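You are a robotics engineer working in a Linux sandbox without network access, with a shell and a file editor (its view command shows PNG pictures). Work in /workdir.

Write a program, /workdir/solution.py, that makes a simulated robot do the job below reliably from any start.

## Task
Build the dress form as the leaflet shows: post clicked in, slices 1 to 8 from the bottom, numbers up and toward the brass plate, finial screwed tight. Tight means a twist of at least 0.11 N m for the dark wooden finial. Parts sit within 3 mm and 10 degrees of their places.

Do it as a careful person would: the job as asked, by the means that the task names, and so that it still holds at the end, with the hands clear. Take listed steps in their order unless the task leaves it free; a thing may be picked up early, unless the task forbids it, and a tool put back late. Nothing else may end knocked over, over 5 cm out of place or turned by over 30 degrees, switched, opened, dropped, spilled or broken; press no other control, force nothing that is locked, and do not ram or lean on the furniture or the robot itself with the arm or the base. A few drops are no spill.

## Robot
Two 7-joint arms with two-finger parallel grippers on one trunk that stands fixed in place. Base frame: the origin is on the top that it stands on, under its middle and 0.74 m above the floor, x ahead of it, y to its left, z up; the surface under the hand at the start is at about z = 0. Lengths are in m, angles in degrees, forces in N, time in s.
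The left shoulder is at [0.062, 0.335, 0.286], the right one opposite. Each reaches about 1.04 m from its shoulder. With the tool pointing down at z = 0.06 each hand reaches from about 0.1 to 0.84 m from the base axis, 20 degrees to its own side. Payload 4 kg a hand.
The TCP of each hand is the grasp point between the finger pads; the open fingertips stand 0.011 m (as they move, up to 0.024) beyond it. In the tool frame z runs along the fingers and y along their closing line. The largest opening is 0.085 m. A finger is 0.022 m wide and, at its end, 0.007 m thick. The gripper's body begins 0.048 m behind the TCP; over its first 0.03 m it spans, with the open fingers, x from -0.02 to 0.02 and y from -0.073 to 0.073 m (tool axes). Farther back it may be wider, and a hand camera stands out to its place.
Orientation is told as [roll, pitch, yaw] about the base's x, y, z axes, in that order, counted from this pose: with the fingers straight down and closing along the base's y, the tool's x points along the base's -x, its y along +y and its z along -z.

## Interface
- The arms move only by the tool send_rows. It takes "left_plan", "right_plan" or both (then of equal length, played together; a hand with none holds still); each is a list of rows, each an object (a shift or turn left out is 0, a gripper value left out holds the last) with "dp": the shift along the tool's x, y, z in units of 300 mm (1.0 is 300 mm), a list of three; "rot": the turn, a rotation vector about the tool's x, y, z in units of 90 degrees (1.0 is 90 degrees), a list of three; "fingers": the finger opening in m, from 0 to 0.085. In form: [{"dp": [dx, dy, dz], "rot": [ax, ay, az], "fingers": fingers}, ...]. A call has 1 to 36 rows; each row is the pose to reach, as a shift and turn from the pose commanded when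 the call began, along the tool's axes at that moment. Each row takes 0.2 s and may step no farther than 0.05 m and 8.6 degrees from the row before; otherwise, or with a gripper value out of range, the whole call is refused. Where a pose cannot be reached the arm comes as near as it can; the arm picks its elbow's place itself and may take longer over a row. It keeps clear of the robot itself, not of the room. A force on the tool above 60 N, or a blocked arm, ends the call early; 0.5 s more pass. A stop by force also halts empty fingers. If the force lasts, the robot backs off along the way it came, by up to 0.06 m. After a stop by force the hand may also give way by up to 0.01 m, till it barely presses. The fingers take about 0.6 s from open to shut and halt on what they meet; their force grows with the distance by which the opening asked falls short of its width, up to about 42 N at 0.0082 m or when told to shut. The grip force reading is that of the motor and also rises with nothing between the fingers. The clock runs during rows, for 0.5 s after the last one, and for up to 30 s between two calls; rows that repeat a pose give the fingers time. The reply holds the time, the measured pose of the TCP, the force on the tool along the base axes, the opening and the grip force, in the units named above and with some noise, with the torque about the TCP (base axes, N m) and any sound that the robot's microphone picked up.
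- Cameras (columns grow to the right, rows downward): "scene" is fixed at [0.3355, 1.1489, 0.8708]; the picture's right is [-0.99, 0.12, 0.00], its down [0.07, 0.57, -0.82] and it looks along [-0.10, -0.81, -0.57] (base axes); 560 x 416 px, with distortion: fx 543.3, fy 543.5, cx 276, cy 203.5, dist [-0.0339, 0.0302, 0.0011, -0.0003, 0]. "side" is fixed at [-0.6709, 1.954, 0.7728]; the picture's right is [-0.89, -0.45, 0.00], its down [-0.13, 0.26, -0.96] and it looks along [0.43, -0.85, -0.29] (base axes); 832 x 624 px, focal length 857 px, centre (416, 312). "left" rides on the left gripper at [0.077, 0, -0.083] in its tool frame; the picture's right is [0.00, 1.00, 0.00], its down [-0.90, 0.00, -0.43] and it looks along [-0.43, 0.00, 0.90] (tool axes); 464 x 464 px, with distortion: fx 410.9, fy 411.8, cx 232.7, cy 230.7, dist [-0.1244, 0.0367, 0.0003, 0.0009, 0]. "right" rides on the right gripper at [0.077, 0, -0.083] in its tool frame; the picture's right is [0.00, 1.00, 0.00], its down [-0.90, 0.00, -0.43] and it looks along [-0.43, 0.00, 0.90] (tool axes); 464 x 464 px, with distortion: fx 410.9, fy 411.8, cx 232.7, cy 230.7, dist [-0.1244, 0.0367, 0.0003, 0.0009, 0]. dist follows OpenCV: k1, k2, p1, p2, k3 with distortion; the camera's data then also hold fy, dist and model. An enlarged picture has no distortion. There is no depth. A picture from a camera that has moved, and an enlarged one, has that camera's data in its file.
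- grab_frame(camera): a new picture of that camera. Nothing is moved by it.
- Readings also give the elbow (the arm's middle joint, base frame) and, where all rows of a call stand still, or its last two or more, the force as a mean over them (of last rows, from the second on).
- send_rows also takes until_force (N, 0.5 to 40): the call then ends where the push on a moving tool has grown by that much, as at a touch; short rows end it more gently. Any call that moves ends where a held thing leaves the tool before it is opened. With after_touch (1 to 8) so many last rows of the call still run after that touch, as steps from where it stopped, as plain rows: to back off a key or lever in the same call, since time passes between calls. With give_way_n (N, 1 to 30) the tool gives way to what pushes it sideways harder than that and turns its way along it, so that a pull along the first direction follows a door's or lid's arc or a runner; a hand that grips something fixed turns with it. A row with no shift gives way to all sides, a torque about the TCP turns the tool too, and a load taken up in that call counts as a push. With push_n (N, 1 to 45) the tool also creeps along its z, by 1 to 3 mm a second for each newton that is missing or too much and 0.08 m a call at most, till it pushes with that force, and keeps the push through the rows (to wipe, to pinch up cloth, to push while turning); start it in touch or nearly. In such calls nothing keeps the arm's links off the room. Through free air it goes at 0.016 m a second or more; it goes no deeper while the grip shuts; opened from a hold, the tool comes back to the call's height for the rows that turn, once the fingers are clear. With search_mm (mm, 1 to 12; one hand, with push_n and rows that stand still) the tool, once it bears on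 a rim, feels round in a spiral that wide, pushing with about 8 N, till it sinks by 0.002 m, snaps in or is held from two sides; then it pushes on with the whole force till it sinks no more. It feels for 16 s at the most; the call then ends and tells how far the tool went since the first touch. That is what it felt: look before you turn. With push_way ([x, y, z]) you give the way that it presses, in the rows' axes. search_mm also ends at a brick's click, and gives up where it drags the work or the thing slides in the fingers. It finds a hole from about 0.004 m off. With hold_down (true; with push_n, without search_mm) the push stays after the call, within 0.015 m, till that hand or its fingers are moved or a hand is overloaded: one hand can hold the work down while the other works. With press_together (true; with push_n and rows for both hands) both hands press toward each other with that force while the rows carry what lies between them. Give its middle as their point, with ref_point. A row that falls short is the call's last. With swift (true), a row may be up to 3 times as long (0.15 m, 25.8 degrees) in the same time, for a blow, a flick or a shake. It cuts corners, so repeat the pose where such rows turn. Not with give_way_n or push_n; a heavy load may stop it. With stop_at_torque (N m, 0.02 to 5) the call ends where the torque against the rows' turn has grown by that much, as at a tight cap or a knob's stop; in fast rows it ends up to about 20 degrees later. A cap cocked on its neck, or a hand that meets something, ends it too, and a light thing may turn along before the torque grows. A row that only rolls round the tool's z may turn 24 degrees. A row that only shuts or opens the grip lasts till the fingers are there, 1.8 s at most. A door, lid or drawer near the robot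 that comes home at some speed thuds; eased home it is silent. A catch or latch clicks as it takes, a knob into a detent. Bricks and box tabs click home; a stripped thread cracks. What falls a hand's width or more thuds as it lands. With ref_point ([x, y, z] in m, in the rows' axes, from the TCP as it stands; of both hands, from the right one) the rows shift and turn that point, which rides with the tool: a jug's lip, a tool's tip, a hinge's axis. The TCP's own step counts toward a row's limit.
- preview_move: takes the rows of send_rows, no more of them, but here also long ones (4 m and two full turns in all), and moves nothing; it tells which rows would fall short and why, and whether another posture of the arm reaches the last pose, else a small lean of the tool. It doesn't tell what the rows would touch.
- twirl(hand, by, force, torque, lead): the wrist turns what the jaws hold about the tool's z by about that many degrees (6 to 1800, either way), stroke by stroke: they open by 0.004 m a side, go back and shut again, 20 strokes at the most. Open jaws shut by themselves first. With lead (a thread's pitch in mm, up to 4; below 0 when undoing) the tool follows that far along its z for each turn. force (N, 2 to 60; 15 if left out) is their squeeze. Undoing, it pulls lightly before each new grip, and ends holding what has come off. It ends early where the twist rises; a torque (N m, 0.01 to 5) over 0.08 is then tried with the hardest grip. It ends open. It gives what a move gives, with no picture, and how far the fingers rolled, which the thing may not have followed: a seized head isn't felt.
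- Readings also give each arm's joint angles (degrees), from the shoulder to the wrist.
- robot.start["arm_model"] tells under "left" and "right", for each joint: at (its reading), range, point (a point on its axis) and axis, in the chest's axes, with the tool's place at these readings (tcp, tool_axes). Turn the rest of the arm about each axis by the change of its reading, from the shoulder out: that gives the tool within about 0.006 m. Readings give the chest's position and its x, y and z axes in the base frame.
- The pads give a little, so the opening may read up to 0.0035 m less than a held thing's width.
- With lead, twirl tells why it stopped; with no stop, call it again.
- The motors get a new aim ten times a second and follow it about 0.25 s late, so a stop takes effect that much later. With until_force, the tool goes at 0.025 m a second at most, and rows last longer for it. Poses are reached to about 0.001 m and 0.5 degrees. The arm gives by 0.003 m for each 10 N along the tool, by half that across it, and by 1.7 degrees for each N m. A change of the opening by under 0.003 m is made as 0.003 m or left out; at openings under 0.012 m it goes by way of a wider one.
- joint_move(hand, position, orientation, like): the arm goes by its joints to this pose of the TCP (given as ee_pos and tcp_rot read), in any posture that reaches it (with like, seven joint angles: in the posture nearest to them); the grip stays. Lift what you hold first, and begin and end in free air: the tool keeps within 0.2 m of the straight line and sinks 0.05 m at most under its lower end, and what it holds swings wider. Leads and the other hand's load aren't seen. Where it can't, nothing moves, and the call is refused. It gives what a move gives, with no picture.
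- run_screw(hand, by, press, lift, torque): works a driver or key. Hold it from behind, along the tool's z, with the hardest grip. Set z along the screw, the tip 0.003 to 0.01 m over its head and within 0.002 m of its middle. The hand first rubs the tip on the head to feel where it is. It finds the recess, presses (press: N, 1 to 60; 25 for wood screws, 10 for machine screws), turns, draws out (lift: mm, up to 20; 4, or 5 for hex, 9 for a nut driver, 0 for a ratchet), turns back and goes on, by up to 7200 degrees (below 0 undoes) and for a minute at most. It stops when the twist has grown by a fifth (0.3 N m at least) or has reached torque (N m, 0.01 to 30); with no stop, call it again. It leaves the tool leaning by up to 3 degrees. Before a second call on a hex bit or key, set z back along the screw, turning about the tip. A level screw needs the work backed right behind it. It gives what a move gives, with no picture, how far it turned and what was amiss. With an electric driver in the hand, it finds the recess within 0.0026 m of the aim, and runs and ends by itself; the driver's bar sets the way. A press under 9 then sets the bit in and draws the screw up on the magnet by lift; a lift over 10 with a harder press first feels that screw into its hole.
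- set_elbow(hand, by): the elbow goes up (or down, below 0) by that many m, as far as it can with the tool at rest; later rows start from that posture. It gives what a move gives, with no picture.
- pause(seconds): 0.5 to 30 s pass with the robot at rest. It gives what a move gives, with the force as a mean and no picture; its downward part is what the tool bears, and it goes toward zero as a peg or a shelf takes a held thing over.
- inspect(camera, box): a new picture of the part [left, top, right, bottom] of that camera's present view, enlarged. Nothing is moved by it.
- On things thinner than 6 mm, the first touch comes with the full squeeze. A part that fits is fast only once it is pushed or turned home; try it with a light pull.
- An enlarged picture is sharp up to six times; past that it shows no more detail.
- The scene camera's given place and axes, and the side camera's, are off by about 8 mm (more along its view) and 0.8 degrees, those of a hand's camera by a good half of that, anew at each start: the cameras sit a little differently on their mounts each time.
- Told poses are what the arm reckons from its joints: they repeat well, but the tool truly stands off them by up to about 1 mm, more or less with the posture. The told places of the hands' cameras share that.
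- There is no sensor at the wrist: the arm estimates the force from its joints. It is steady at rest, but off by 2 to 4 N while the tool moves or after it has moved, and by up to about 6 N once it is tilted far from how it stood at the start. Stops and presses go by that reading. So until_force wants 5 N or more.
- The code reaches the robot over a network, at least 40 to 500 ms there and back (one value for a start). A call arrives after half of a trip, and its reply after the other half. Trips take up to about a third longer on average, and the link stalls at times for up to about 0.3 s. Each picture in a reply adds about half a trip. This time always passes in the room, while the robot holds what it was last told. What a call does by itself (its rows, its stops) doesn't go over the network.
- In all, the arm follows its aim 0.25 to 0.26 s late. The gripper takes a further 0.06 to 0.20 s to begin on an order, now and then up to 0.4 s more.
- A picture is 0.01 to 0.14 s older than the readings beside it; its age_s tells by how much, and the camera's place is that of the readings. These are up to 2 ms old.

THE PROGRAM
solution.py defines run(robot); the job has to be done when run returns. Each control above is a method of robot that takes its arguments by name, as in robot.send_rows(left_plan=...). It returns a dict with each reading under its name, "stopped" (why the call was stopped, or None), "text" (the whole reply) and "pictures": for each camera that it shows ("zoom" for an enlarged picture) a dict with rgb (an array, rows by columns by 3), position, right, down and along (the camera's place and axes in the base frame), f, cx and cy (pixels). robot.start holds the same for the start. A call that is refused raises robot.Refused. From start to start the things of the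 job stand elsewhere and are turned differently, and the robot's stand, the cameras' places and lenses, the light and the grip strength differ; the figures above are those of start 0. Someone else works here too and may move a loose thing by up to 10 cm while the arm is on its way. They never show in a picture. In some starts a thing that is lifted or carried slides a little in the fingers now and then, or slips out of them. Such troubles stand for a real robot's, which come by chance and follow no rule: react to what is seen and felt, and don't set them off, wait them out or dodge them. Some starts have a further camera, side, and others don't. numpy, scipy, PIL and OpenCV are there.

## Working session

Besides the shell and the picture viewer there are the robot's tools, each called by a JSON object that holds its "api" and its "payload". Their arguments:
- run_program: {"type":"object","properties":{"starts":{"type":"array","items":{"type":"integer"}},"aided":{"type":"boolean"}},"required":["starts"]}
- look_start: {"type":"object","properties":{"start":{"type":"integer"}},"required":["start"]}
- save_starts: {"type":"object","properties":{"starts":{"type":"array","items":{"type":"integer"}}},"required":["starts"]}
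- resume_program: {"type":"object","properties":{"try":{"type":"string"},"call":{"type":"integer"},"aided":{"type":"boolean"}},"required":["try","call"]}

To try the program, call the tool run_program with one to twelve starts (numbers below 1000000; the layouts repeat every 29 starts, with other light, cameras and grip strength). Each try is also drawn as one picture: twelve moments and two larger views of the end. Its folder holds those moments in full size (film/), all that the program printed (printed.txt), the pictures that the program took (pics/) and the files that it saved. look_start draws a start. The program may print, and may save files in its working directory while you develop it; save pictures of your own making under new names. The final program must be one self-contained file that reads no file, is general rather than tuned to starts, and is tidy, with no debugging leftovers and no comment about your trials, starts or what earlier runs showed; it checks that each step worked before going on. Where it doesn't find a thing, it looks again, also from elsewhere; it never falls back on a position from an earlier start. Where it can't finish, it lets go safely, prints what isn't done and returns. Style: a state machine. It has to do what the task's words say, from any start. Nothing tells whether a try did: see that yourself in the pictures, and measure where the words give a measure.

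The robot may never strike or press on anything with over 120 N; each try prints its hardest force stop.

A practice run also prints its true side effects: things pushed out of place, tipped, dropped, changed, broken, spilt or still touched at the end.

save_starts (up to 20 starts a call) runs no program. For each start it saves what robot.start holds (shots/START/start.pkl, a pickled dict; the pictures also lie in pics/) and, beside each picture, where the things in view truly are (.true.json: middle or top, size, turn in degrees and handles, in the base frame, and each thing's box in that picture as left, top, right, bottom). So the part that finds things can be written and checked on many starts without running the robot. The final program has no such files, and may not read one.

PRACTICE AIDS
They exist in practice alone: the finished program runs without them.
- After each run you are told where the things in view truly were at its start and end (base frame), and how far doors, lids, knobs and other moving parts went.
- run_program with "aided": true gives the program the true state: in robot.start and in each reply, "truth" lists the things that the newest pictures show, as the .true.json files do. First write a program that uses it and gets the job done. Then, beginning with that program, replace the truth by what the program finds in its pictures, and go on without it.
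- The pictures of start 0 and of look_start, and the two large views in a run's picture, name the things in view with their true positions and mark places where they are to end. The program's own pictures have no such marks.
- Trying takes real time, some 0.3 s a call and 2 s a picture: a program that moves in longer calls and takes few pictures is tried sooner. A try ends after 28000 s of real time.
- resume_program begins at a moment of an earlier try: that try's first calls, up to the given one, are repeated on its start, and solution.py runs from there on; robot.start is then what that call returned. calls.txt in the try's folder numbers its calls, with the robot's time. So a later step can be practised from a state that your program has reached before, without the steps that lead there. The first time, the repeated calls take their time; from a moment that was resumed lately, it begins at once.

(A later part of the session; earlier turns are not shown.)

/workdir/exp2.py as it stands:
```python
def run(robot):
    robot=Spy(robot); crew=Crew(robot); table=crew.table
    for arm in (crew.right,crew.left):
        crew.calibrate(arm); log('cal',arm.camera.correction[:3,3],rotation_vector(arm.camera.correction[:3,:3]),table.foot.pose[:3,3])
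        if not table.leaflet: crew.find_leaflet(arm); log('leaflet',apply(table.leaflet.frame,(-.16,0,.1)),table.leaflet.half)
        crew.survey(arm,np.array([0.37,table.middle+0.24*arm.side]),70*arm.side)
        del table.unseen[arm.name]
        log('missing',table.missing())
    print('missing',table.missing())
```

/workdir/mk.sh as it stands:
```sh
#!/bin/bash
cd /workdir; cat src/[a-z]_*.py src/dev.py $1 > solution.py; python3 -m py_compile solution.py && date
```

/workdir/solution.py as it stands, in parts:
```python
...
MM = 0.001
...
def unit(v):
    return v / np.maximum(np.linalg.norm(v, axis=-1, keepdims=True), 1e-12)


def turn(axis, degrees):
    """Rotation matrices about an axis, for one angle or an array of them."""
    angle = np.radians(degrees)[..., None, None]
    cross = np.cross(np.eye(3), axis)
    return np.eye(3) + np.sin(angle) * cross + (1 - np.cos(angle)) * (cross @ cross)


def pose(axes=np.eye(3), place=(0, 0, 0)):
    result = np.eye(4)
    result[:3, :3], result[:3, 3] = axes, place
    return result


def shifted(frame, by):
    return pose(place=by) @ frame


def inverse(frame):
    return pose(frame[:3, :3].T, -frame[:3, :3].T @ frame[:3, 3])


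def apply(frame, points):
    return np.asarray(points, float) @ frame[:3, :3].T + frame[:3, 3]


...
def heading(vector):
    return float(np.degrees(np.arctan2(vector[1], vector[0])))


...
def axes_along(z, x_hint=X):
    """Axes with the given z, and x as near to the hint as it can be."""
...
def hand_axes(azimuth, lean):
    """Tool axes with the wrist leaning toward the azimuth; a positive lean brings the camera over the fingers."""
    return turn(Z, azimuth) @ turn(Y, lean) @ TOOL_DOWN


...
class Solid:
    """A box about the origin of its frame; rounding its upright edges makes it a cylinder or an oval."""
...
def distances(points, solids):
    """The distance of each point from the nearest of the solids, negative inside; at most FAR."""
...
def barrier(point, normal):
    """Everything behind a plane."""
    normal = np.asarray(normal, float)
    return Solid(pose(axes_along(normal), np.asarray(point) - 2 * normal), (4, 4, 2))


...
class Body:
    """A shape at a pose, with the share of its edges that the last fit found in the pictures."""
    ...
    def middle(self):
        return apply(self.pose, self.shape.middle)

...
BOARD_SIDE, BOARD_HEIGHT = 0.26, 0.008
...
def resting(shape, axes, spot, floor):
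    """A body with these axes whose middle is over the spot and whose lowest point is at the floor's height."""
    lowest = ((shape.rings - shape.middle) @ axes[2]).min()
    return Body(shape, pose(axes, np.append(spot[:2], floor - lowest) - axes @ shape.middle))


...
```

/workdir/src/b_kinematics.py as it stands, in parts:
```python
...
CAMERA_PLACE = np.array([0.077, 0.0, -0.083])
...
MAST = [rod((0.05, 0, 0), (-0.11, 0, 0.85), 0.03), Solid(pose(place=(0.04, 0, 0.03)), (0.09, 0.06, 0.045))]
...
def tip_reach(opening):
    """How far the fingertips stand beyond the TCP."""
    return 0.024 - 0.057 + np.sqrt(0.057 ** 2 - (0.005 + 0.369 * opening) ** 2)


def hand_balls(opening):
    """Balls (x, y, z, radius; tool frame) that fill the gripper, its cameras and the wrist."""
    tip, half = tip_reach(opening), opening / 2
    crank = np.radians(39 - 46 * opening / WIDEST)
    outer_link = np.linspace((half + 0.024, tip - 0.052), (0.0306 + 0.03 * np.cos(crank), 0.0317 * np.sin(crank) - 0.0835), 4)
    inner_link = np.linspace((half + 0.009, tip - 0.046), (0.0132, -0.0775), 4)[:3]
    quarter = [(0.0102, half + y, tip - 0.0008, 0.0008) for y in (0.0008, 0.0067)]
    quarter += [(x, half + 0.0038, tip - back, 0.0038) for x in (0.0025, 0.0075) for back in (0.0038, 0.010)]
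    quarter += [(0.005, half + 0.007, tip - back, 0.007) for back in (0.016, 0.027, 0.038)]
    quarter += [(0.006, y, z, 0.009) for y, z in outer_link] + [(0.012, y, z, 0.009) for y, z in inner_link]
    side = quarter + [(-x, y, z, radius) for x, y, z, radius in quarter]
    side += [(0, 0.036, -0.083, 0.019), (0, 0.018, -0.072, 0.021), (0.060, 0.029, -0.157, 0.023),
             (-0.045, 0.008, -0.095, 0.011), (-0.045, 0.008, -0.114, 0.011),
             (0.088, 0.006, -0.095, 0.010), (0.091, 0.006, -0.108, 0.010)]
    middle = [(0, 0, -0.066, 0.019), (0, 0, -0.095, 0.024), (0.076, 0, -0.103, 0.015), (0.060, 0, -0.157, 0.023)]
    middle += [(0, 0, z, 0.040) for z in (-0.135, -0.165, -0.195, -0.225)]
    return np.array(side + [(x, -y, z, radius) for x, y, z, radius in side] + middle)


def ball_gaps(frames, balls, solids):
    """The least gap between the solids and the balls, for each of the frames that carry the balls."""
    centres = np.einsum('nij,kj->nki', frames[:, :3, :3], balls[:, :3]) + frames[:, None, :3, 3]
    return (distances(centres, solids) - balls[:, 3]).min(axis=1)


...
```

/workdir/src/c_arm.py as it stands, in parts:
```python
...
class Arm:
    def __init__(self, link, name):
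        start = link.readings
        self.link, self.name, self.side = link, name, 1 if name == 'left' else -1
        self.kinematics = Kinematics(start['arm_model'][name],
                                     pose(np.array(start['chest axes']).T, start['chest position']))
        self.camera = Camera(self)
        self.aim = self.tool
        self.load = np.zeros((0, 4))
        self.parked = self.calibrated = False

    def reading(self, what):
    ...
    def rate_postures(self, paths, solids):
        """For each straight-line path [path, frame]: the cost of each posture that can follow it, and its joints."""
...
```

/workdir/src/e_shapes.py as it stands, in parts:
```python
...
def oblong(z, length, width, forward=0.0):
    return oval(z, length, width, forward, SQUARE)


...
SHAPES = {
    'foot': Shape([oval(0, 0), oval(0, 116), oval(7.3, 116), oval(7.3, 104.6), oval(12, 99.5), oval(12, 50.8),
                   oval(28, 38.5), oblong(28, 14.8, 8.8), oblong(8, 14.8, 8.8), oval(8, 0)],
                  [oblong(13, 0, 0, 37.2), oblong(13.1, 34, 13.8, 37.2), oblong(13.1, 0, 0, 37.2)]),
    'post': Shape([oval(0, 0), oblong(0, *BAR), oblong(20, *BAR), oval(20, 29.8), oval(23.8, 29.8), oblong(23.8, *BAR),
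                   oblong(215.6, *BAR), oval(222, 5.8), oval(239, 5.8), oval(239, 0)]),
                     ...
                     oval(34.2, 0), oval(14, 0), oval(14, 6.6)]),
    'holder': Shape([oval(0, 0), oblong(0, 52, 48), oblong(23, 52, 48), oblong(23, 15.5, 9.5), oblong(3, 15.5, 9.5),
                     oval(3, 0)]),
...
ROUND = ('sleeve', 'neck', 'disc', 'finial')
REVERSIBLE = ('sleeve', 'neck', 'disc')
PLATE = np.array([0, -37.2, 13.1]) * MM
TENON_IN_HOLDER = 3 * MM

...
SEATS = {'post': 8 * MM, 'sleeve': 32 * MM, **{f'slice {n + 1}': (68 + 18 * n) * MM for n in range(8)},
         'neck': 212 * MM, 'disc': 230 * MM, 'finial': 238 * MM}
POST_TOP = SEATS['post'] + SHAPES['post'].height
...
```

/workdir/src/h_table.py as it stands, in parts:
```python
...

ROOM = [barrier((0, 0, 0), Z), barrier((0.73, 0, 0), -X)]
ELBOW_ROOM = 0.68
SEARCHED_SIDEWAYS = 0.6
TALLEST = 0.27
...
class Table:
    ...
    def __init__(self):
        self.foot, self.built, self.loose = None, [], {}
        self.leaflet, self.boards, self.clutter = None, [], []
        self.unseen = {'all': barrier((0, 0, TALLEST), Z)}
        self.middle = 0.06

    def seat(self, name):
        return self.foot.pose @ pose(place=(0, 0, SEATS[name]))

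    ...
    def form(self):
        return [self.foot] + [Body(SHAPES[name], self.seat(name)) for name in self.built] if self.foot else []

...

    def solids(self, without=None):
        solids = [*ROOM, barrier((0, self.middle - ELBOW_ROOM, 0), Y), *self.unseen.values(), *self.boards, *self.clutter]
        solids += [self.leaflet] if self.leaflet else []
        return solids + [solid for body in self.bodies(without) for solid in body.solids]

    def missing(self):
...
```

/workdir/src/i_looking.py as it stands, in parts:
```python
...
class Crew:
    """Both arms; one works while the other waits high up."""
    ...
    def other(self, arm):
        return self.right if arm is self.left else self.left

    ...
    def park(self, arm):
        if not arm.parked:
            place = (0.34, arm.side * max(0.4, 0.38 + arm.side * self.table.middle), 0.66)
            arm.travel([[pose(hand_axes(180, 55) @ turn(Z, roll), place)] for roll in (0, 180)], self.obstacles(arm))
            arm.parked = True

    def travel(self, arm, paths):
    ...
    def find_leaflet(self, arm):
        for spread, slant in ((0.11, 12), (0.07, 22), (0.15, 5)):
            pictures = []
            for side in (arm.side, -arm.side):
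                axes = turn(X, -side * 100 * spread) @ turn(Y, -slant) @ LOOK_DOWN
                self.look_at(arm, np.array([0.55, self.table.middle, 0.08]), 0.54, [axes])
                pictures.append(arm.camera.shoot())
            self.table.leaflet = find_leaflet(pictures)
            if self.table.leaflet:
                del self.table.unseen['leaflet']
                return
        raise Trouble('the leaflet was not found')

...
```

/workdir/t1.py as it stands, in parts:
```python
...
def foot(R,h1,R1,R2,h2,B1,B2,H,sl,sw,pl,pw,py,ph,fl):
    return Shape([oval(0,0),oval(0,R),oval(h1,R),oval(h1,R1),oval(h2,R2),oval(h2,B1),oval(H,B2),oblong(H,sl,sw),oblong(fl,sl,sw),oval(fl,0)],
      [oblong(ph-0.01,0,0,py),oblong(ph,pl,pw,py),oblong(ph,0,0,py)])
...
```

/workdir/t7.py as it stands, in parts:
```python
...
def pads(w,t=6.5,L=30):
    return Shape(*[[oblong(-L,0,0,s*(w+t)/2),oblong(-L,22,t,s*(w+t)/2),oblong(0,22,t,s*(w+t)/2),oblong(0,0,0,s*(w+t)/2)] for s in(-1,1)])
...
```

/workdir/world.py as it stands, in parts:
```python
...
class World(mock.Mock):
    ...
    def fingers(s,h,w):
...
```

```bash
cd /workdir && python3 - <<'E'
p='src/e_shapes.py'; s=open(p).read()
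s=s.replace("oblong(0, 52, 48), oblong(23, 52, 48)","oblong(0, 50, 45), oblong(23, 50, 45)").replace("TENON_IN_HOLDER = 3 * MM","TENON_IN_HOLDER = 4 * MM")
open(p,'w').write(s)
p='src/h_table.py'; s=open(p).read()
s=s.replace("""ROOM = [barrier((0, 0, 0), Z), barrier((0.73, 0, 0), -X)]
ELBOW_ROOM = 0.68
""","""TABLE_TOP = barrier((0, 0, 0), Z)
ELBOW_ROOM = 0.68
""")
s=s.replace("""        self.middle = 0.06
""","""        self.middle, self.far_end = 0.06, 0.68
""")
s=s.replace("""    def solids(self, without=None):
        solids = [*ROOM, barrier((0, self.middle - ELBOW_ROOM, 0), Y), *self.unseen.values(), *self.boards, *self.clutter]
        solids += [self.leaflet] if self.leaflet else []
        return solids + [solid for body in self.bodies(without) for solid in body.solids]
""","""    def supports(self):
        \"\"\"What parts rest on, and fingertips may come very close to.\"\"\"
        return [TABLE_TOP, *self.boards] + [s for body in self.form if body.shape is not SHAPES['post'] for s in body.solids]

    def hindrances(self, without=None):
        solids = [barrier((self.far_end, 0, 0), -X), barrier((0, self.middle - ELBOW_ROOM, 0), Y)]
        solids += [*self.unseen.values(), *self.clutter] + ([self.leaflet] if self.leaflet else [])
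        bodies = self.form[1:2] + [body for name, body in self.loose.items() if name != without]
        return solids + [solid for body in bodies for solid in body.solids]

    def solids(self, without=None):
        return self.supports() + self.hindrances(without)

    def floor(self, points):
        \"\"\"The height of the table or board under each point.\"\"\"
        return np.where(distances(points * (1, 1, 0), self.boards) < 2 * MM, BOARD_HEIGHT, 0.0)

    def free_spots(self, name, count):
        \"\"\"Flat places to put a part down, the roomiest first and well apart.\"\"\"
        grid = np.array(list(itertools.product(np.arange(0.22, 0.52, 0.02), self.middle + np.arange(-0.5, 0.51, 0.02), [0])))
        slabs = [Solid(board.frame, (*board.half[:2], 1)) for board in self.boards]
        flat = np.abs(distances(grid, slabs)) > SHAPES[name].half[0] + 0.015
        grid[:, 2] = self.floor(grid)
        room = flat * distances(grid + 0.01 * Z, self.hindrances(name) + self.foot.solids)
        room *= 1 - 0.5 * np.linalg.norm(grid - (0.38, self.middle, 0), axis=1)
        spots = []
        while len(spots) < count and room.max() > 0.045:
            spots.append(grid[room.argmax()])
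            room[np.linalg.norm(grid - spots[-1], axis=1) < 0.14] = 0
        return spots
""")
open(p,'w').write(s)
p='src/i_looking.py'; s=open(p).read()
s=s.replace("""            arm.parked = True
""","""            arm.parked, arm.parked_solids = True, arm.kinematics.solids(arm.joints)
""")
s=s.replace("""                del self.table.unseen['leaflet']
""","""                del self.table.unseen['leaflet']
                self.table.far_end = self.table.leaflet.frame[0, 3] + 0.04
""")
open(p,'w').write(s)
p='src/c_arm.py'; s=open(p).read()
s=s.replace("""        self.parked = self.calibrated = False
""","""        self.parked, self.parked_solids, self.calibrated = False, [], False
""")
open(p,'w').write(s)
E
cat > src/j_planning.py <<'E'


# --------------------------------------------------------------------------------------------------------------
# Planning: how to take a part, and where to bring it
# --------------------------------------------------------------------------------------------------------------

PAD_WIDTH, PAD_LENGTH, PAD_THICKNESS = 0.022, 0.0375, 0.0075
TIP_ROOM = 1.5 * MM
HOVER = 0.07
OVER_TIP = 0.02
GOOD_ENOUGH, DETOUR = 200, 120

# The stretches of each part's axis (mm) that the pads may bear on, each with what it costs to choose it.
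HOLDS = {name: [(0, SHAPES[name].height / MM, 0)] for name in SEATS}
HOLDS.update(post=[(62, 78, 0), (87, 103, 5), (112, 128, 25), (137, 153, 60)], sleeve=[(8, 28, 0)], finial=[(16.4, 28.4, 0)])


@dataclass(eq=False)
class Grasp:
    """A tool pose on a part: where the part lies, and in the part's own frame."""
    tool: np.ndarray
    on_part: np.ndarray
    width: float
    opening: float
    cost: float


@dataclass
class Plan:
    """One carry of a part, to its seat or to a rest on the table from which it can be taken better."""
    arm: Arm
    grasp: Grasp
    rest: np.ndarray | None
    cost: float


def about_middle(shape, axes):
    return pose(axes, shape.middle - axes @ shape.middle)


def handy_pose(name, body):
    """The pose to plan with: a round part has its y level, and a lying post is rolled as the jaws will roll it."""
    frame, level = body.pose.copy(), axes_along(body.pose[:3, 2], Z)
    if name in ROUND:
        frame[:3, :3] = level
    elif name == 'post' and body.tilt > 45:
        frame[:3, :3] = level @ turn(Z, 90 * round(heading(level.T @ frame[:3, 0]) / 90))
    return frame


def upward(tools):
    """The way up that lies in the plane of the pads."""
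    closing = tools[..., :3, 1]
    return unit(Z - closing * closing[..., 2:])


def backed(tools, distance):
    """The tool poses that far back on the way in, which comes half from above and half along the fingers."""
    moved = tools.copy()
    moved[..., :3, 3] += distance * unit(upward(tools) - tools[..., :3, 2])
    return moved


def withdrawn(tools):
    return tools @ pose(place=(0, 0, -HOVER))


def pad_cover(tools, line, tip):
    """How much of the line of points the pads cover, for each tool pose."""
    local = np.einsum('nji,nkj->nki', tools[:, :3, :3], line - tools[:, None, :3, 3])
    inside = np.minimum(PAD_WIDTH / 2 - np.abs(local[..., 0]), PAD_LENGTH / 2 - np.abs(local[..., 2] - tip + PAD_LENGTH / 2))
    return np.clip(0.4 + inside / (6 * MM), 0, 1).mean(axis=1)


def seat_poses(name, seat):
    """All poses in which the part sits rightly on its seat."""
    yaws = np.arange(0, 360, 20) if name in ROUND else (0, 180) if name == 'post' else (0,)
    flips = (0, 180) if name in REVERSIBLE else (0,)
    return np.array([seat @ about_middle(SHAPES[name], turn(Z, yaw) @ turn(Y, flip)) for yaw in yaws for flip in flips])


def rest_tilts(name):
    """The tilts at which a part may be put down, the most useful first; a slanting slice settles flat."""
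    if name.startswith('slice'):
        return (0,), (40, -40, 60, -60), (180,)
    return ((93, -93),) if name == 'post' else ((0, 180) if name in REVERSIBLE else (0,), (92, -92))


def lookout(name, seated, on_part, top):
    """The tool pose, over the form and turned as for the seat, from which the camera sees past the part to the top."""
    tool = seated @ on_part
    tool = shifted(tool, (top[2] + OVER_TIP - apply(seated, SHAPES[name].rings)[..., 2].min()) * Z)
    if name == 'post':
        return shifted(tool, 0.02 * Z - 0.08 * unit(tool[:3, 2] * (1, 1, 0)))
    sights = apply(inverse(on_part), SHAPES[name].rings) - CAMERA_PLACE
    ray = tool[:3, :3] @ turn(Y, np.degrees(np.arctan2(sights[..., 0], sights[..., 2])).max() + 11) @ Z
    eye = apply(tool, CAMERA_PLACE)
    return shifted(tool, top - eye - ray * (eye[2] - top[2]) / max(-ray[2], 0.5)) if ray[2] < -0.5 else shifted(tool, 0.03 * Z)


class Planner:
    def __init__(self, crew):
        self.crew, self.table = crew, crew.table
        self.failed = []

    def crowding(self, name, tools, opening):
        """What each tool pose costs for coming close to things; it is infinite where the hand would touch."""
        if not len(tools):
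            return np.zeros(0)
        balls = hand_balls(opening)
        balls[:, 3] += 0.5 * MM + 0.04 * (tip_reach(opening) - balls[:, 2])
        beside = ball_gaps(tools, balls, self.table.hindrances(name) + MAST)
        below = ball_gaps(tools, balls, self.table.supports())
        return np.where(np.minimum(beside, below) > 0, 8000 * np.maximum(0.005 - beside, 0), np.inf)

    def bare_grasps(self, name, frame, stretch, azimuths):
        """Tool poses that bring the pads on a stretch of the part's axis and keep off the floor, their costs and width."""
        low, high, extra = stretch
        heights = np.linspace(low, high, 9) * MM
        block = min(SHAPES[name].blocks, key=lambda block: abs(block.frame[2, 3] - heights[4]) - block.half[2])
        width = 2 * block.half[0 if azimuths[0] == 90 else 1]
        line, tip = apply(frame, block.frame[:3, 3] * (1, 1, 0) + heights[:, None] * Z), tip_reach(width)
        axes = (frame[:3, :3] @ hand_axes(np.array(azimuths)[:, None], np.arange(-180, 180, 5)[None])).reshape(-1, 3, 3)
        axes = axes[(axes[:, 2, 2] < -0.15) & (np.abs(axes[:, 2, 1]) < 0.5)]
        corners = np.array(list(itertools.product((-PAD_WIDTH / 2, PAD_WIDTH / 2), (-1, 1), [tip])))
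        corners[:, 1] *= width / 2 + PAD_THICKNESS + 4 * MM
        tools = []
        for depth, spare in itertools.product((3, 8, 13), (0, 2, 5)):
            tool = np.tile(np.eye(4), (len(axes), 1, 1))
            tool[:, :3, :3], tool[:, :3, 3] = axes, line[4] - (tip - depth * MM) * axes[:, :, 2]
            ends = np.einsum('nij,kj->nki', axes, corners) + tool[:, None, :3, 3]
            lack = (self.table.floor(ends) + TIP_ROOM - ends[..., 2]).max(axis=1, initial=0) + spare * MM
            tool[:, :3, 3] += upward(tool) * (lack / upward(tool)[:, 2])[:, None]
            tools.append(tool)
        tools = np.concatenate(tools)
        cover = pad_cover(tools, line, tip)
        cost = extra + 120 * (1 - cover) + 60 * np.abs(tools[:, 2, 1]) + 15 * (1 + tools[:, 2, 2])
        return tools[cover > 0.35], cost[cover > 0.35], width

    def grasps(self, name, body):
        """The ways to take the part that keep clear of all else, the cheapest first."""
        frame, found = handy_pose(name, body), []
        sides = [np.arange(0, 360, 20)] if name in ROUND else [(0, 180), (90, 270)] if name == 'post' else [(0, 180)]
        for stretch, azimuths in itertools.product(HOLDS[name], sides):
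            tools, cost, width = self.bare_grasps(name, frame, stretch, azimuths)
            cost += self.crowding(name, tools, width)
            for spread, extra in ((0.016, 0), (0.008, 15)):
                opening, rating = max(width, 0.014) + spread, cost + extra
                for back in (0, 0.012, 0.03):
                    clear = np.flatnonzero(np.isfinite(rating))
                    way = backed(tools[clear], back)
                    rating[clear] += self.crowding(name, way, opening) / 2
                    rating[clear[ball_gaps(way, hand_balls(opening), Body(body.shape, frame).solids) < 2 * MM]] = np.inf
                for tool, price in zip(tools[np.isfinite(rating)], rating[np.isfinite(rating)]):
                    on_part = inverse(frame) @ tool
                    if name in ROUND:
                        on_part = pose(turn(Z, 90 - heading(on_part[:3, 1]))) @ on_part
                    price += 150 * sum(np.abs(tool - old).max() < 0.15 for failed, old in self.failed if failed == name)
                    found.append(Grasp(tool, on_part, width, opening, price))
                cost = np.where(rating - extra - cost < 8, np.inf, cost)
        return sorted(found, key=lambda grasp: grasp.cost)

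    def seat_path(self, name, seated, on_part):
        """Lookout, over the form, on the seat, and drawn back."""
        tool = seated @ on_part
        top = apply(self.table.foot.pose, (0, 0, SHAPES['foot'].height if name == 'post' else POST_TOP))
        return [lookout(name, seated, on_part, top), shifted(tool, (top[2] - SEATS[name]) * Z), tool, withdrawn(tool)]

    @staticmethod
    def rest_path(name, rest, on_part):
        tool = rest @ on_part
        return [shifted(tool, HOVER * Z), tool, backed(tool, HOVER)]

    def goal_costs(self, name, grasps, goals):
        """What it costs the hand to bring the part to each goal pose with each grasp: [grasp, goal]."""
        costs = np.full((len(grasps), len(goals)), np.inf)
        for width in {grasp.width for grasp in grasps}:
            rows = [row for row, grasp in enumerate(grasps) if grasp.width == width]
            tools = (goals @ np.array([grasps[row].on_part for row in rows])[:, None]).reshape(-1, 4, 4)
            cost = np.where(tools[:, 2, 2] < 0.1, 0.0, np.inf)
            for opening in (width, width + RELEASE):
                cost[np.isfinite(cost)] += self.crowding(name, tools[np.isfinite(cost)], opening) / 2
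            costs[rows] = cost.reshape(len(rows), -1)
        return costs

    def posture_costs(self, arm, name, paths):
        solids = self.table.solids(name) + self.crew.other(arm).parked_solids
        return arm.rate_postures(np.array(paths), solids)[0].min(axis=1) if paths else np.zeros(0)

    def carries(self, name, grasps, goals, goal_path, most):
        """The plans that take the part to one of the goals, the cheapest first; only the most likely are tried."""
        alike = {}
        for grasp in grasps:
            alike.setdefault((grasp.width, *np.round(grasp.on_part[:3].ravel(), 3) + 0.0), grasp)
        costs = dict(zip(alike, self.goal_costs(name, list(alike.values()), goals)))
        rated = [(grasp, (grasp.width, *np.round(grasp.on_part[:3].ravel(), 3) + 0.0)) for grasp in grasps]
        chosen = {}
        for grasp, key in sorted(rated, key=lambda entry: entry[0].cost + costs[entry[1]].min()):
            if np.isfinite(costs[key].min()):
                chosen.setdefault(tuple(np.round(np.append(grasp.tool[:3, :3], 5 * grasp.tool[:3, 3]), 1) + 0.0), (grasp, key))
        chosen, plans = list(chosen.values())[:400], []
        for arm in self.crew.arms:
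            picks = self.posture_costs(arm, name, [[backed(g.tool, HOVER), g.tool] for g, _ in chosen])
            order = np.argsort(picks + [grasp.cost + costs[key].min() for grasp, key in chosen])
            known = {}
            for pick, (grasp, key) in ((picks[index], chosen[index]) for index in order if np.isfinite(picks[index])):
                usable = np.flatnonzero(np.isfinite(costs[key]))
                if key not in known and sum(map(len, known.values())) < most:
                    known[key] = self.posture_costs(arm, name, [goal_path(name, goals[i], grasp.on_part) for i in usable])
                plans += [Plan(arm, grasp, goals[i], grasp.cost + pick + costs[key][i] + place)
                          for i, place in zip(usable, known.get(key, [])) if np.isfinite(place)]
        return sorted(plans, key=lambda plan: plan.cost)

    def plan(self, name, body, rests=2):
        """The next carry of a part on its way to its seat, with so many rests between at the most; or None."""
        grasps = self.grasps(name, body)
        final = [grasp for grasp in grasps if name != 'finial' or grasp.on_part[2, 2] < -0.999]
        direct = self.carries(name, final, seat_poses(name, self.table.seat(name)), self.seat_path, 150)
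        options = [Plan(plan.arm, plan.grasp, None, plan.cost) for plan in direct[:1]]
        if rests and not (options and options[0].cost < GOOD_ENOUGH):
            for further, tilts in enumerate(rest_tilts(name)):
                options += self.by_way_of_rest(name, grasps, tilts, min(further, rests - 1))
                if options:
                    break
        return min(options, key=lambda plan: plan.cost, default=None)

    def by_way_of_rest(self, name, grasps, tilts, rests):
        shape = SHAPES[name]
        rolls = (0, 90) if name == 'post' else (0,)
        goals = [resting(shape, turn(Z, yaw) @ turn(Y, tilt) @ turn(Z, roll), spot, spot[2]).pose
                 for spot in self.table.free_spots(name, 4) for yaw in range(0, 360, 30) for tilt in tilts for roll in rolls]
        goals = [goal for goal in goals if distances(apply(goal, shape.points[::9]), self.table.hindrances(name)).min() > 0.01]
        options, tried = [], []
        for plan in self.carries(name, grasps[:900], np.array(goals), self.rest_path, 500) if goals else []:
            body = Body(shape, plan.rest)
            if name.startswith('slice') and body.tilt < 90:
                body = resting(shape, turn(Z, heading(plan.rest[:3, 1]) - 90), body.middle, self.table.floor(body.middle))
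            look = np.append(body.middle, body.pose[:3, 2] if name in ROUND else body.pose[:3, :3])
            if len(options) < 3 and len(tried) < 10 and all(np.abs(look - old).max() > 0.1 for old in tried):
                tried.append(look)
                onward = self.plan(name, body, rests)
                options += [Plan(plan.arm, plan.grasp, plan.rest, plan.cost + onward.cost / 2 + DETOUR)] if onward else []
        return options
E
sed -i 's/^HOVER = 0.07/HOVER, RELEASE = 0.07, 0.009/' src/j_planning.py
python3 - <<'E'
p='/workdir/src/b_kinematics.py'; s=open(p).read()
s=s.replace("""    return (distances(centres, solids) - balls[:, 3]).min(axis=1)
""","""    if len(frames):
        middles, reach = frames[:, :3, 3], (np.linalg.norm(balls[:, :3], axis=1) + balls[:, 3]).max()
        solids = [solid for solid in solids if np.abs(apply(inverse(solid.frame), middles)).min(axis=0)
                  .__sub__(solid.half).max() < reach + 0.06]
    return (distances(centres, solids) - balls[:, 3]).min(axis=1)
""") if False else s
open(p,'w').write(s)
E
cat > t15.py <<'E'
import runpy,world,numpy as np,sys,os,time
G=runpy.run_path('/workdir/solution.py'); os.chdir('/tmp'); globals().update({k:v for k,v in G.items() if not k.startswith('__')})
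def setup(st):
    m=world.World(G,st,False); crew=Crew(m); t=crew.table
    t.foot=m.B['foot']; t.middle=t.foot.middle[1]; t.loose={n:Body(b.shape,b.pose.copy()) for n,b in m.B.items() if n!='foot'}; t.loose['holder']=m.holder
    t.boards=[Solid(b.pose,(.13,.13,.008)) for b in m.boards]; t.clutter=[s for p in m.pegs for s in p.solids]; t.leaflet=m.leafsolid; t.far_end=m.leaf[0,3]+.207
    t.unseen={}
    for a in crew.arms: crew.park(a)
    return m,crew,Planner(crew)
def lean(A): return round(np.degrees(np.arctan2(A[2,0],-A[2,2])))
if __name__=='__main__':
  for st in map(int,sys.argv[1:]):
    m,crew,pl=setup(st); t=crew.table; out=[]; t0=time.time()
    for n in SEATS:
        s=n[0]+n[-1]+':'
        for _ in range(3):
            p=pl.plan(n,t.loose[n])
            if p is None: s+='FAIL'; break
            s+=f"{p.arm.name[0]}{lean(p.grasp.on_part)}/{p.cost:.0f}"
            if p.rest is None: break
            s+='>'; t.loose[n]=Body(SHAPES[n],p.rest)
        out.append(s); del t.loose[n]; t.built.append(n)
    print(st,f'y{heading(t.foot.pose[:3,0]):.0f}',' '.join(out),f'cpu{time.time()-t0:.0f}',flush=True)
E
export OMP_NUM_THREADS=1 OPENBLAS_NUM_THREADS=1; ./mk.sh exp2.py; timeout 500 python3 t15.py 0 & timeout 500 python3 t15.py 8; wait
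```

```text
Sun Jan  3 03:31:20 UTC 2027
0 y-92 pt:r-30/20 se:l-125/17 s1:r-40/133 s2:r-40/83 s3:r25/183 s4:l-35/80 s5:l-30/68 s6:l-25/44 s7:r-25/33 s8:l-5/31 nk:l-40/25 dc:l0/35 fl:l70/154>l0/0 cpu27
8 y178 pt:l-50/136 se:l-40/11 s1:r-40/42 s2:l-40/43 s3:l-40/68 s4:l-40/37 s5:l-35/155 s6:r-30/32 s7:l-30/32 s8:l0/57 nk:l0/19 dc:l-70/28 fl:r55/127>r0/0 cpu29/workdir/solution.py:1463: RuntimeWarning: invalid value encountered in subtract
  cost = np.where(rating - extra - cost < 8, np.inf, cost)
/workdir/solution.py:1463: RuntimeWarning: invalid value encountered in subtract
  cost = np.where(rating - extra - cost < 8, np.inf, cost)
```

```bash
cd /workdir && python3 - <<'E'
p='src/j_planning.py'; s=open(p).read()
s=s.replace("np.where(rating - extra - cost < 8, np.inf, cost)","np.where(rating < cost + extra + 8, np.inf, cost)")
s=s.replace("""        final = [grasp for grasp in grasps if name != 'finial' or grasp.on_part[2, 2] < -0.999]
""","""        final = [grasp for grasp in grasps if suits_seat(name, grasp.on_part)]
""")
s=s.replace("""def rest_tilts(name):""","""def suits_seat(name, on_part):
    \"\"\"The finial is turned about the tool's axis; the camera has to see the post's tenon, and down on the disc.\"\"\"
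    lean = np.degrees(np.arctan2(on_part[2, 0], -on_part[2, 2]))
    low, high = {'finial': (-3, 3), 'post': (-72, -20), 'disc': (-12, 48)}.get(name, (-52, 72))
    return low < lean < high or (name in REVERSIBLE and low < (lean % 360) - 180 < high)


def rest_tilts(name):""")
open(p,'w').write(s)
p='src/b_kinematics.py'; s=open(p).read()
s=s.replace("""    middle += [(0, 0, z, 0.040)""","""    middle += [(x, 0, -0.053, 0.005) for x in (-0.014, 0.014)] + [(x, 0, -0.112, 0.016) for x in (0.03, 0.052)]
    middle += [(0, 0, z, 0.040)""")
open(p,'w').write(s)
E
export OMP_NUM_THREADS=1 OPENBLAS_NUM_THREADS=1; ./mk.sh exp2.py; (timeout 570 python3 t15.py $(seq 0 2 28) > /tmp/a &  timeout 570 python3 t15.py $(seq 1 2 27) > /tmp/b; wait); sort -n /tmp/a /tmp/b
```

```text
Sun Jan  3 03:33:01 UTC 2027
0 y-92 pt:r-30/20 se:l-125/17 s1:r-40/133 s2:r-40/83 s3:r0/180>r-40/82 s4:l-35/80 s5:l-40/81 s6:l-30/61 s7:r-25/44 s8:l-5/31 nk:l-40/25 dc:l0/35 fl:l70/154>l0/0 cpu33
1 y-100 pt:l-35/161 se:l130/11 s1:l-40/37 s2:l-40/35 s3:l-40/103 s4:l35/37 s5:l55/116 s6:l-30/67 s7:r-25/54 s8:l-20/55 nk:l0/19 dc:l10/29 fl:l70/162>r0/0 cpu26
2 y-88 pt:r-50/20 se:r-40/11 s1:r-40/27 s2:r-35/176 s3:r-40/33 s4:r-40/39 s5:r-30/190 s6:r-40/41 s7:r-30/78 s8:l-5/25 nk:r5/25 dc:r0/39 fl:r0/6 cpu19
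3 y-90 pt:r-70/132 se:l-40/9 s1:r-50/73 s2:l-40/68 s3:l-5/169>r-40/33 s4:r-40/81 s5:r-30/47 s6:r-40/25 s7:r-40/25 s8:l-5/154 nk:r5/21 dc:r30/64 fl:r55/123>r0/0 cpu33
4 y-66 pt:r-40/8 se:l70/26 s1:r-45/23 s2:l-40/45 s3:r-40/25 s4:r30/92 s5:r-30/51 s6:r-40/31 s7:r-40/25 s8:r-40/25 nk:r5/35 dc:r20/4 fl:r95/182>r55/123>r0/0 cpu67
5 y15 pt:l-55/73 se:r-40/10 s1:l0/151>l-40/25 s2:l-45/35 s3:r-40/98 s4:r-40/91 s5:l-50/101 s6:l-40/25 s7:l-25/44 s8:l0/19 nk:r5/24 dc:l0/35 fl:l-100/181>r70/123>r0/0 cpu82
6 y-77 pt:r-50/108 se:l-40/11 s1:r-40/74 s2:r-40/84 s3:r-40/29 s4:r-40/27 s5:l-40/80 s6:r-40/32 s7:r-40/25 s8:r-40/25 nk:r0/19 dc:r0/35 fl:l70/192>r0/8 cpu31
7 y-97 pt:r-45/11 se:r-40/10 s1:r-40/35 s2:l-40/39 s3:r-40/73 s4:r30/158 s5:l-45/63 s6:r-35/29 s7:r-30/32 s8:l0/19 nk:r-5/25 dc:r15/4 fl:r95/187>r65/135>r0/0 cpu63
8 y178 pt:l-50/136 se:l-40/11 s1:r-40/42 s2:l-40/43 s3:l-40/68 s4:l-40/37 s5:l-35/155 s6:r-30/43 s7:l-30/32 s8:l0/57 nk:l0/19 dc:r15/29 fl:r55/127>r0/0 cpu27
9 y-88 pt:r-40/6 se:r-40/11 s1:r55/147 s2:r-40/25 s3:r-35/94 s4:r-40/49 s5:r-35/29 s6:r-40/65 s7:r-40/25 s8:r-45/87 nk:r0/19 dc:r0/35 fl:l70/198>r0/3 cpu27
10 y-1 pt:l-45/76 se:l-40/11 s1:r-45/175 s2:l-40/61 s3:r-20/169>l-40/33 s4:r-40/31 s5:r-25/103 s6:l-25/70 s7:r-25/44 s8:l-5/22 nk:r0/23 dc:l0/35 fl:r60/130>r0/0 cpu31
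11 y-180 pt:r95/149>r-35/53 se:l-40/19 s1:r-40/191>l-40/92 s2:r-40/47 s3:r-40/48 s4:r25/123 s5:l-40/62 s6:l-30/43 s7:r-25/44 s8:l0/19 nk:r0/19 dc:r20/30 fl:r-125/275>l50/132>l0/0 cpu83
13 y-179 pt:r-50/119 se:l-40/16 s1:l-35/81 s2:l-40/25 s3:r-40/25 s4:r-40/26 s5:r-25/144 s6:r-40/25 s7:l-35/29 s8:l-5/27 nk:r0/23 dc:r20/35 fl:r100/184>l70/125>l0/0 cpu62
15 y73 pt:l-60/21 se:r70/26 s1:r-35/161>l-40/25 s2:l-50/74 s3:r-40/75 s4:r-40/95 s5:l-40/25 s6:l55/37 s7:r-25/79 s8:l0/19 nk:l50/36 dc:r15/20 fl:r45/193>r0/0 cpu30
17 y-85 pt:l-115/132>r-35/22 se:r-45/9 s1:r-40/118 s2:r-35/100 s3:r-25/189>r-40/70 s4:l30/66 s5:r40/67 s6:r-30/53 s7:r-25/44 s8:l0/19 nk:r0/19 dc:l25/38 fl:r-55/428>r0/0 cpu41
19 y-82 pt:r-45/14 se:r-40/7 s1:r-40/25 s2:r-40/27 s3:r-40/25 s4:r-40/44 s5:r-40/42 s6:r-40/25 s7:l15/81 s8:l0/19 nk:r-5/25 dc:r15/3 fl:r65/159>r0/8 cpu28
21 y4 pt:l-70/69 se:r65/26 s1:r-45/175>l-40/39 s2:l-40/39 s3:r0/161>l-40/40 s4:r-40/71 s5:r-35/29 s6:l-30/46 s7:l-25/54 s8:l0/19 nk:r5/25 dc:r-5/29 fl:l-100/181>r60/122>r0/0 cpu69Traceback (most recent call last):
  File "/workdir/t15.py", line 13, in <module>
    m,crew,pl=setup(st); t=crew.table; out=[]; t0=time.time()
              ~~~~~^^^^
  File "/workdir/t15.py", line 4, in setup
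    m=world.World(G,st,False); crew=Crew(m); t=crew.table
  File "/workdir/world.py", line 28, in __init__
    L=T['leaflet']; s.leaf=g.pose(g.turn(g.Z,L['yaw']+90)@g.axes_along((-.863,0,.505),g.Z),(L['centre'][0]-.099,L['centre'][1],0))
      ~^^^^^^^^^^^
KeyError: 'leaflet'
```

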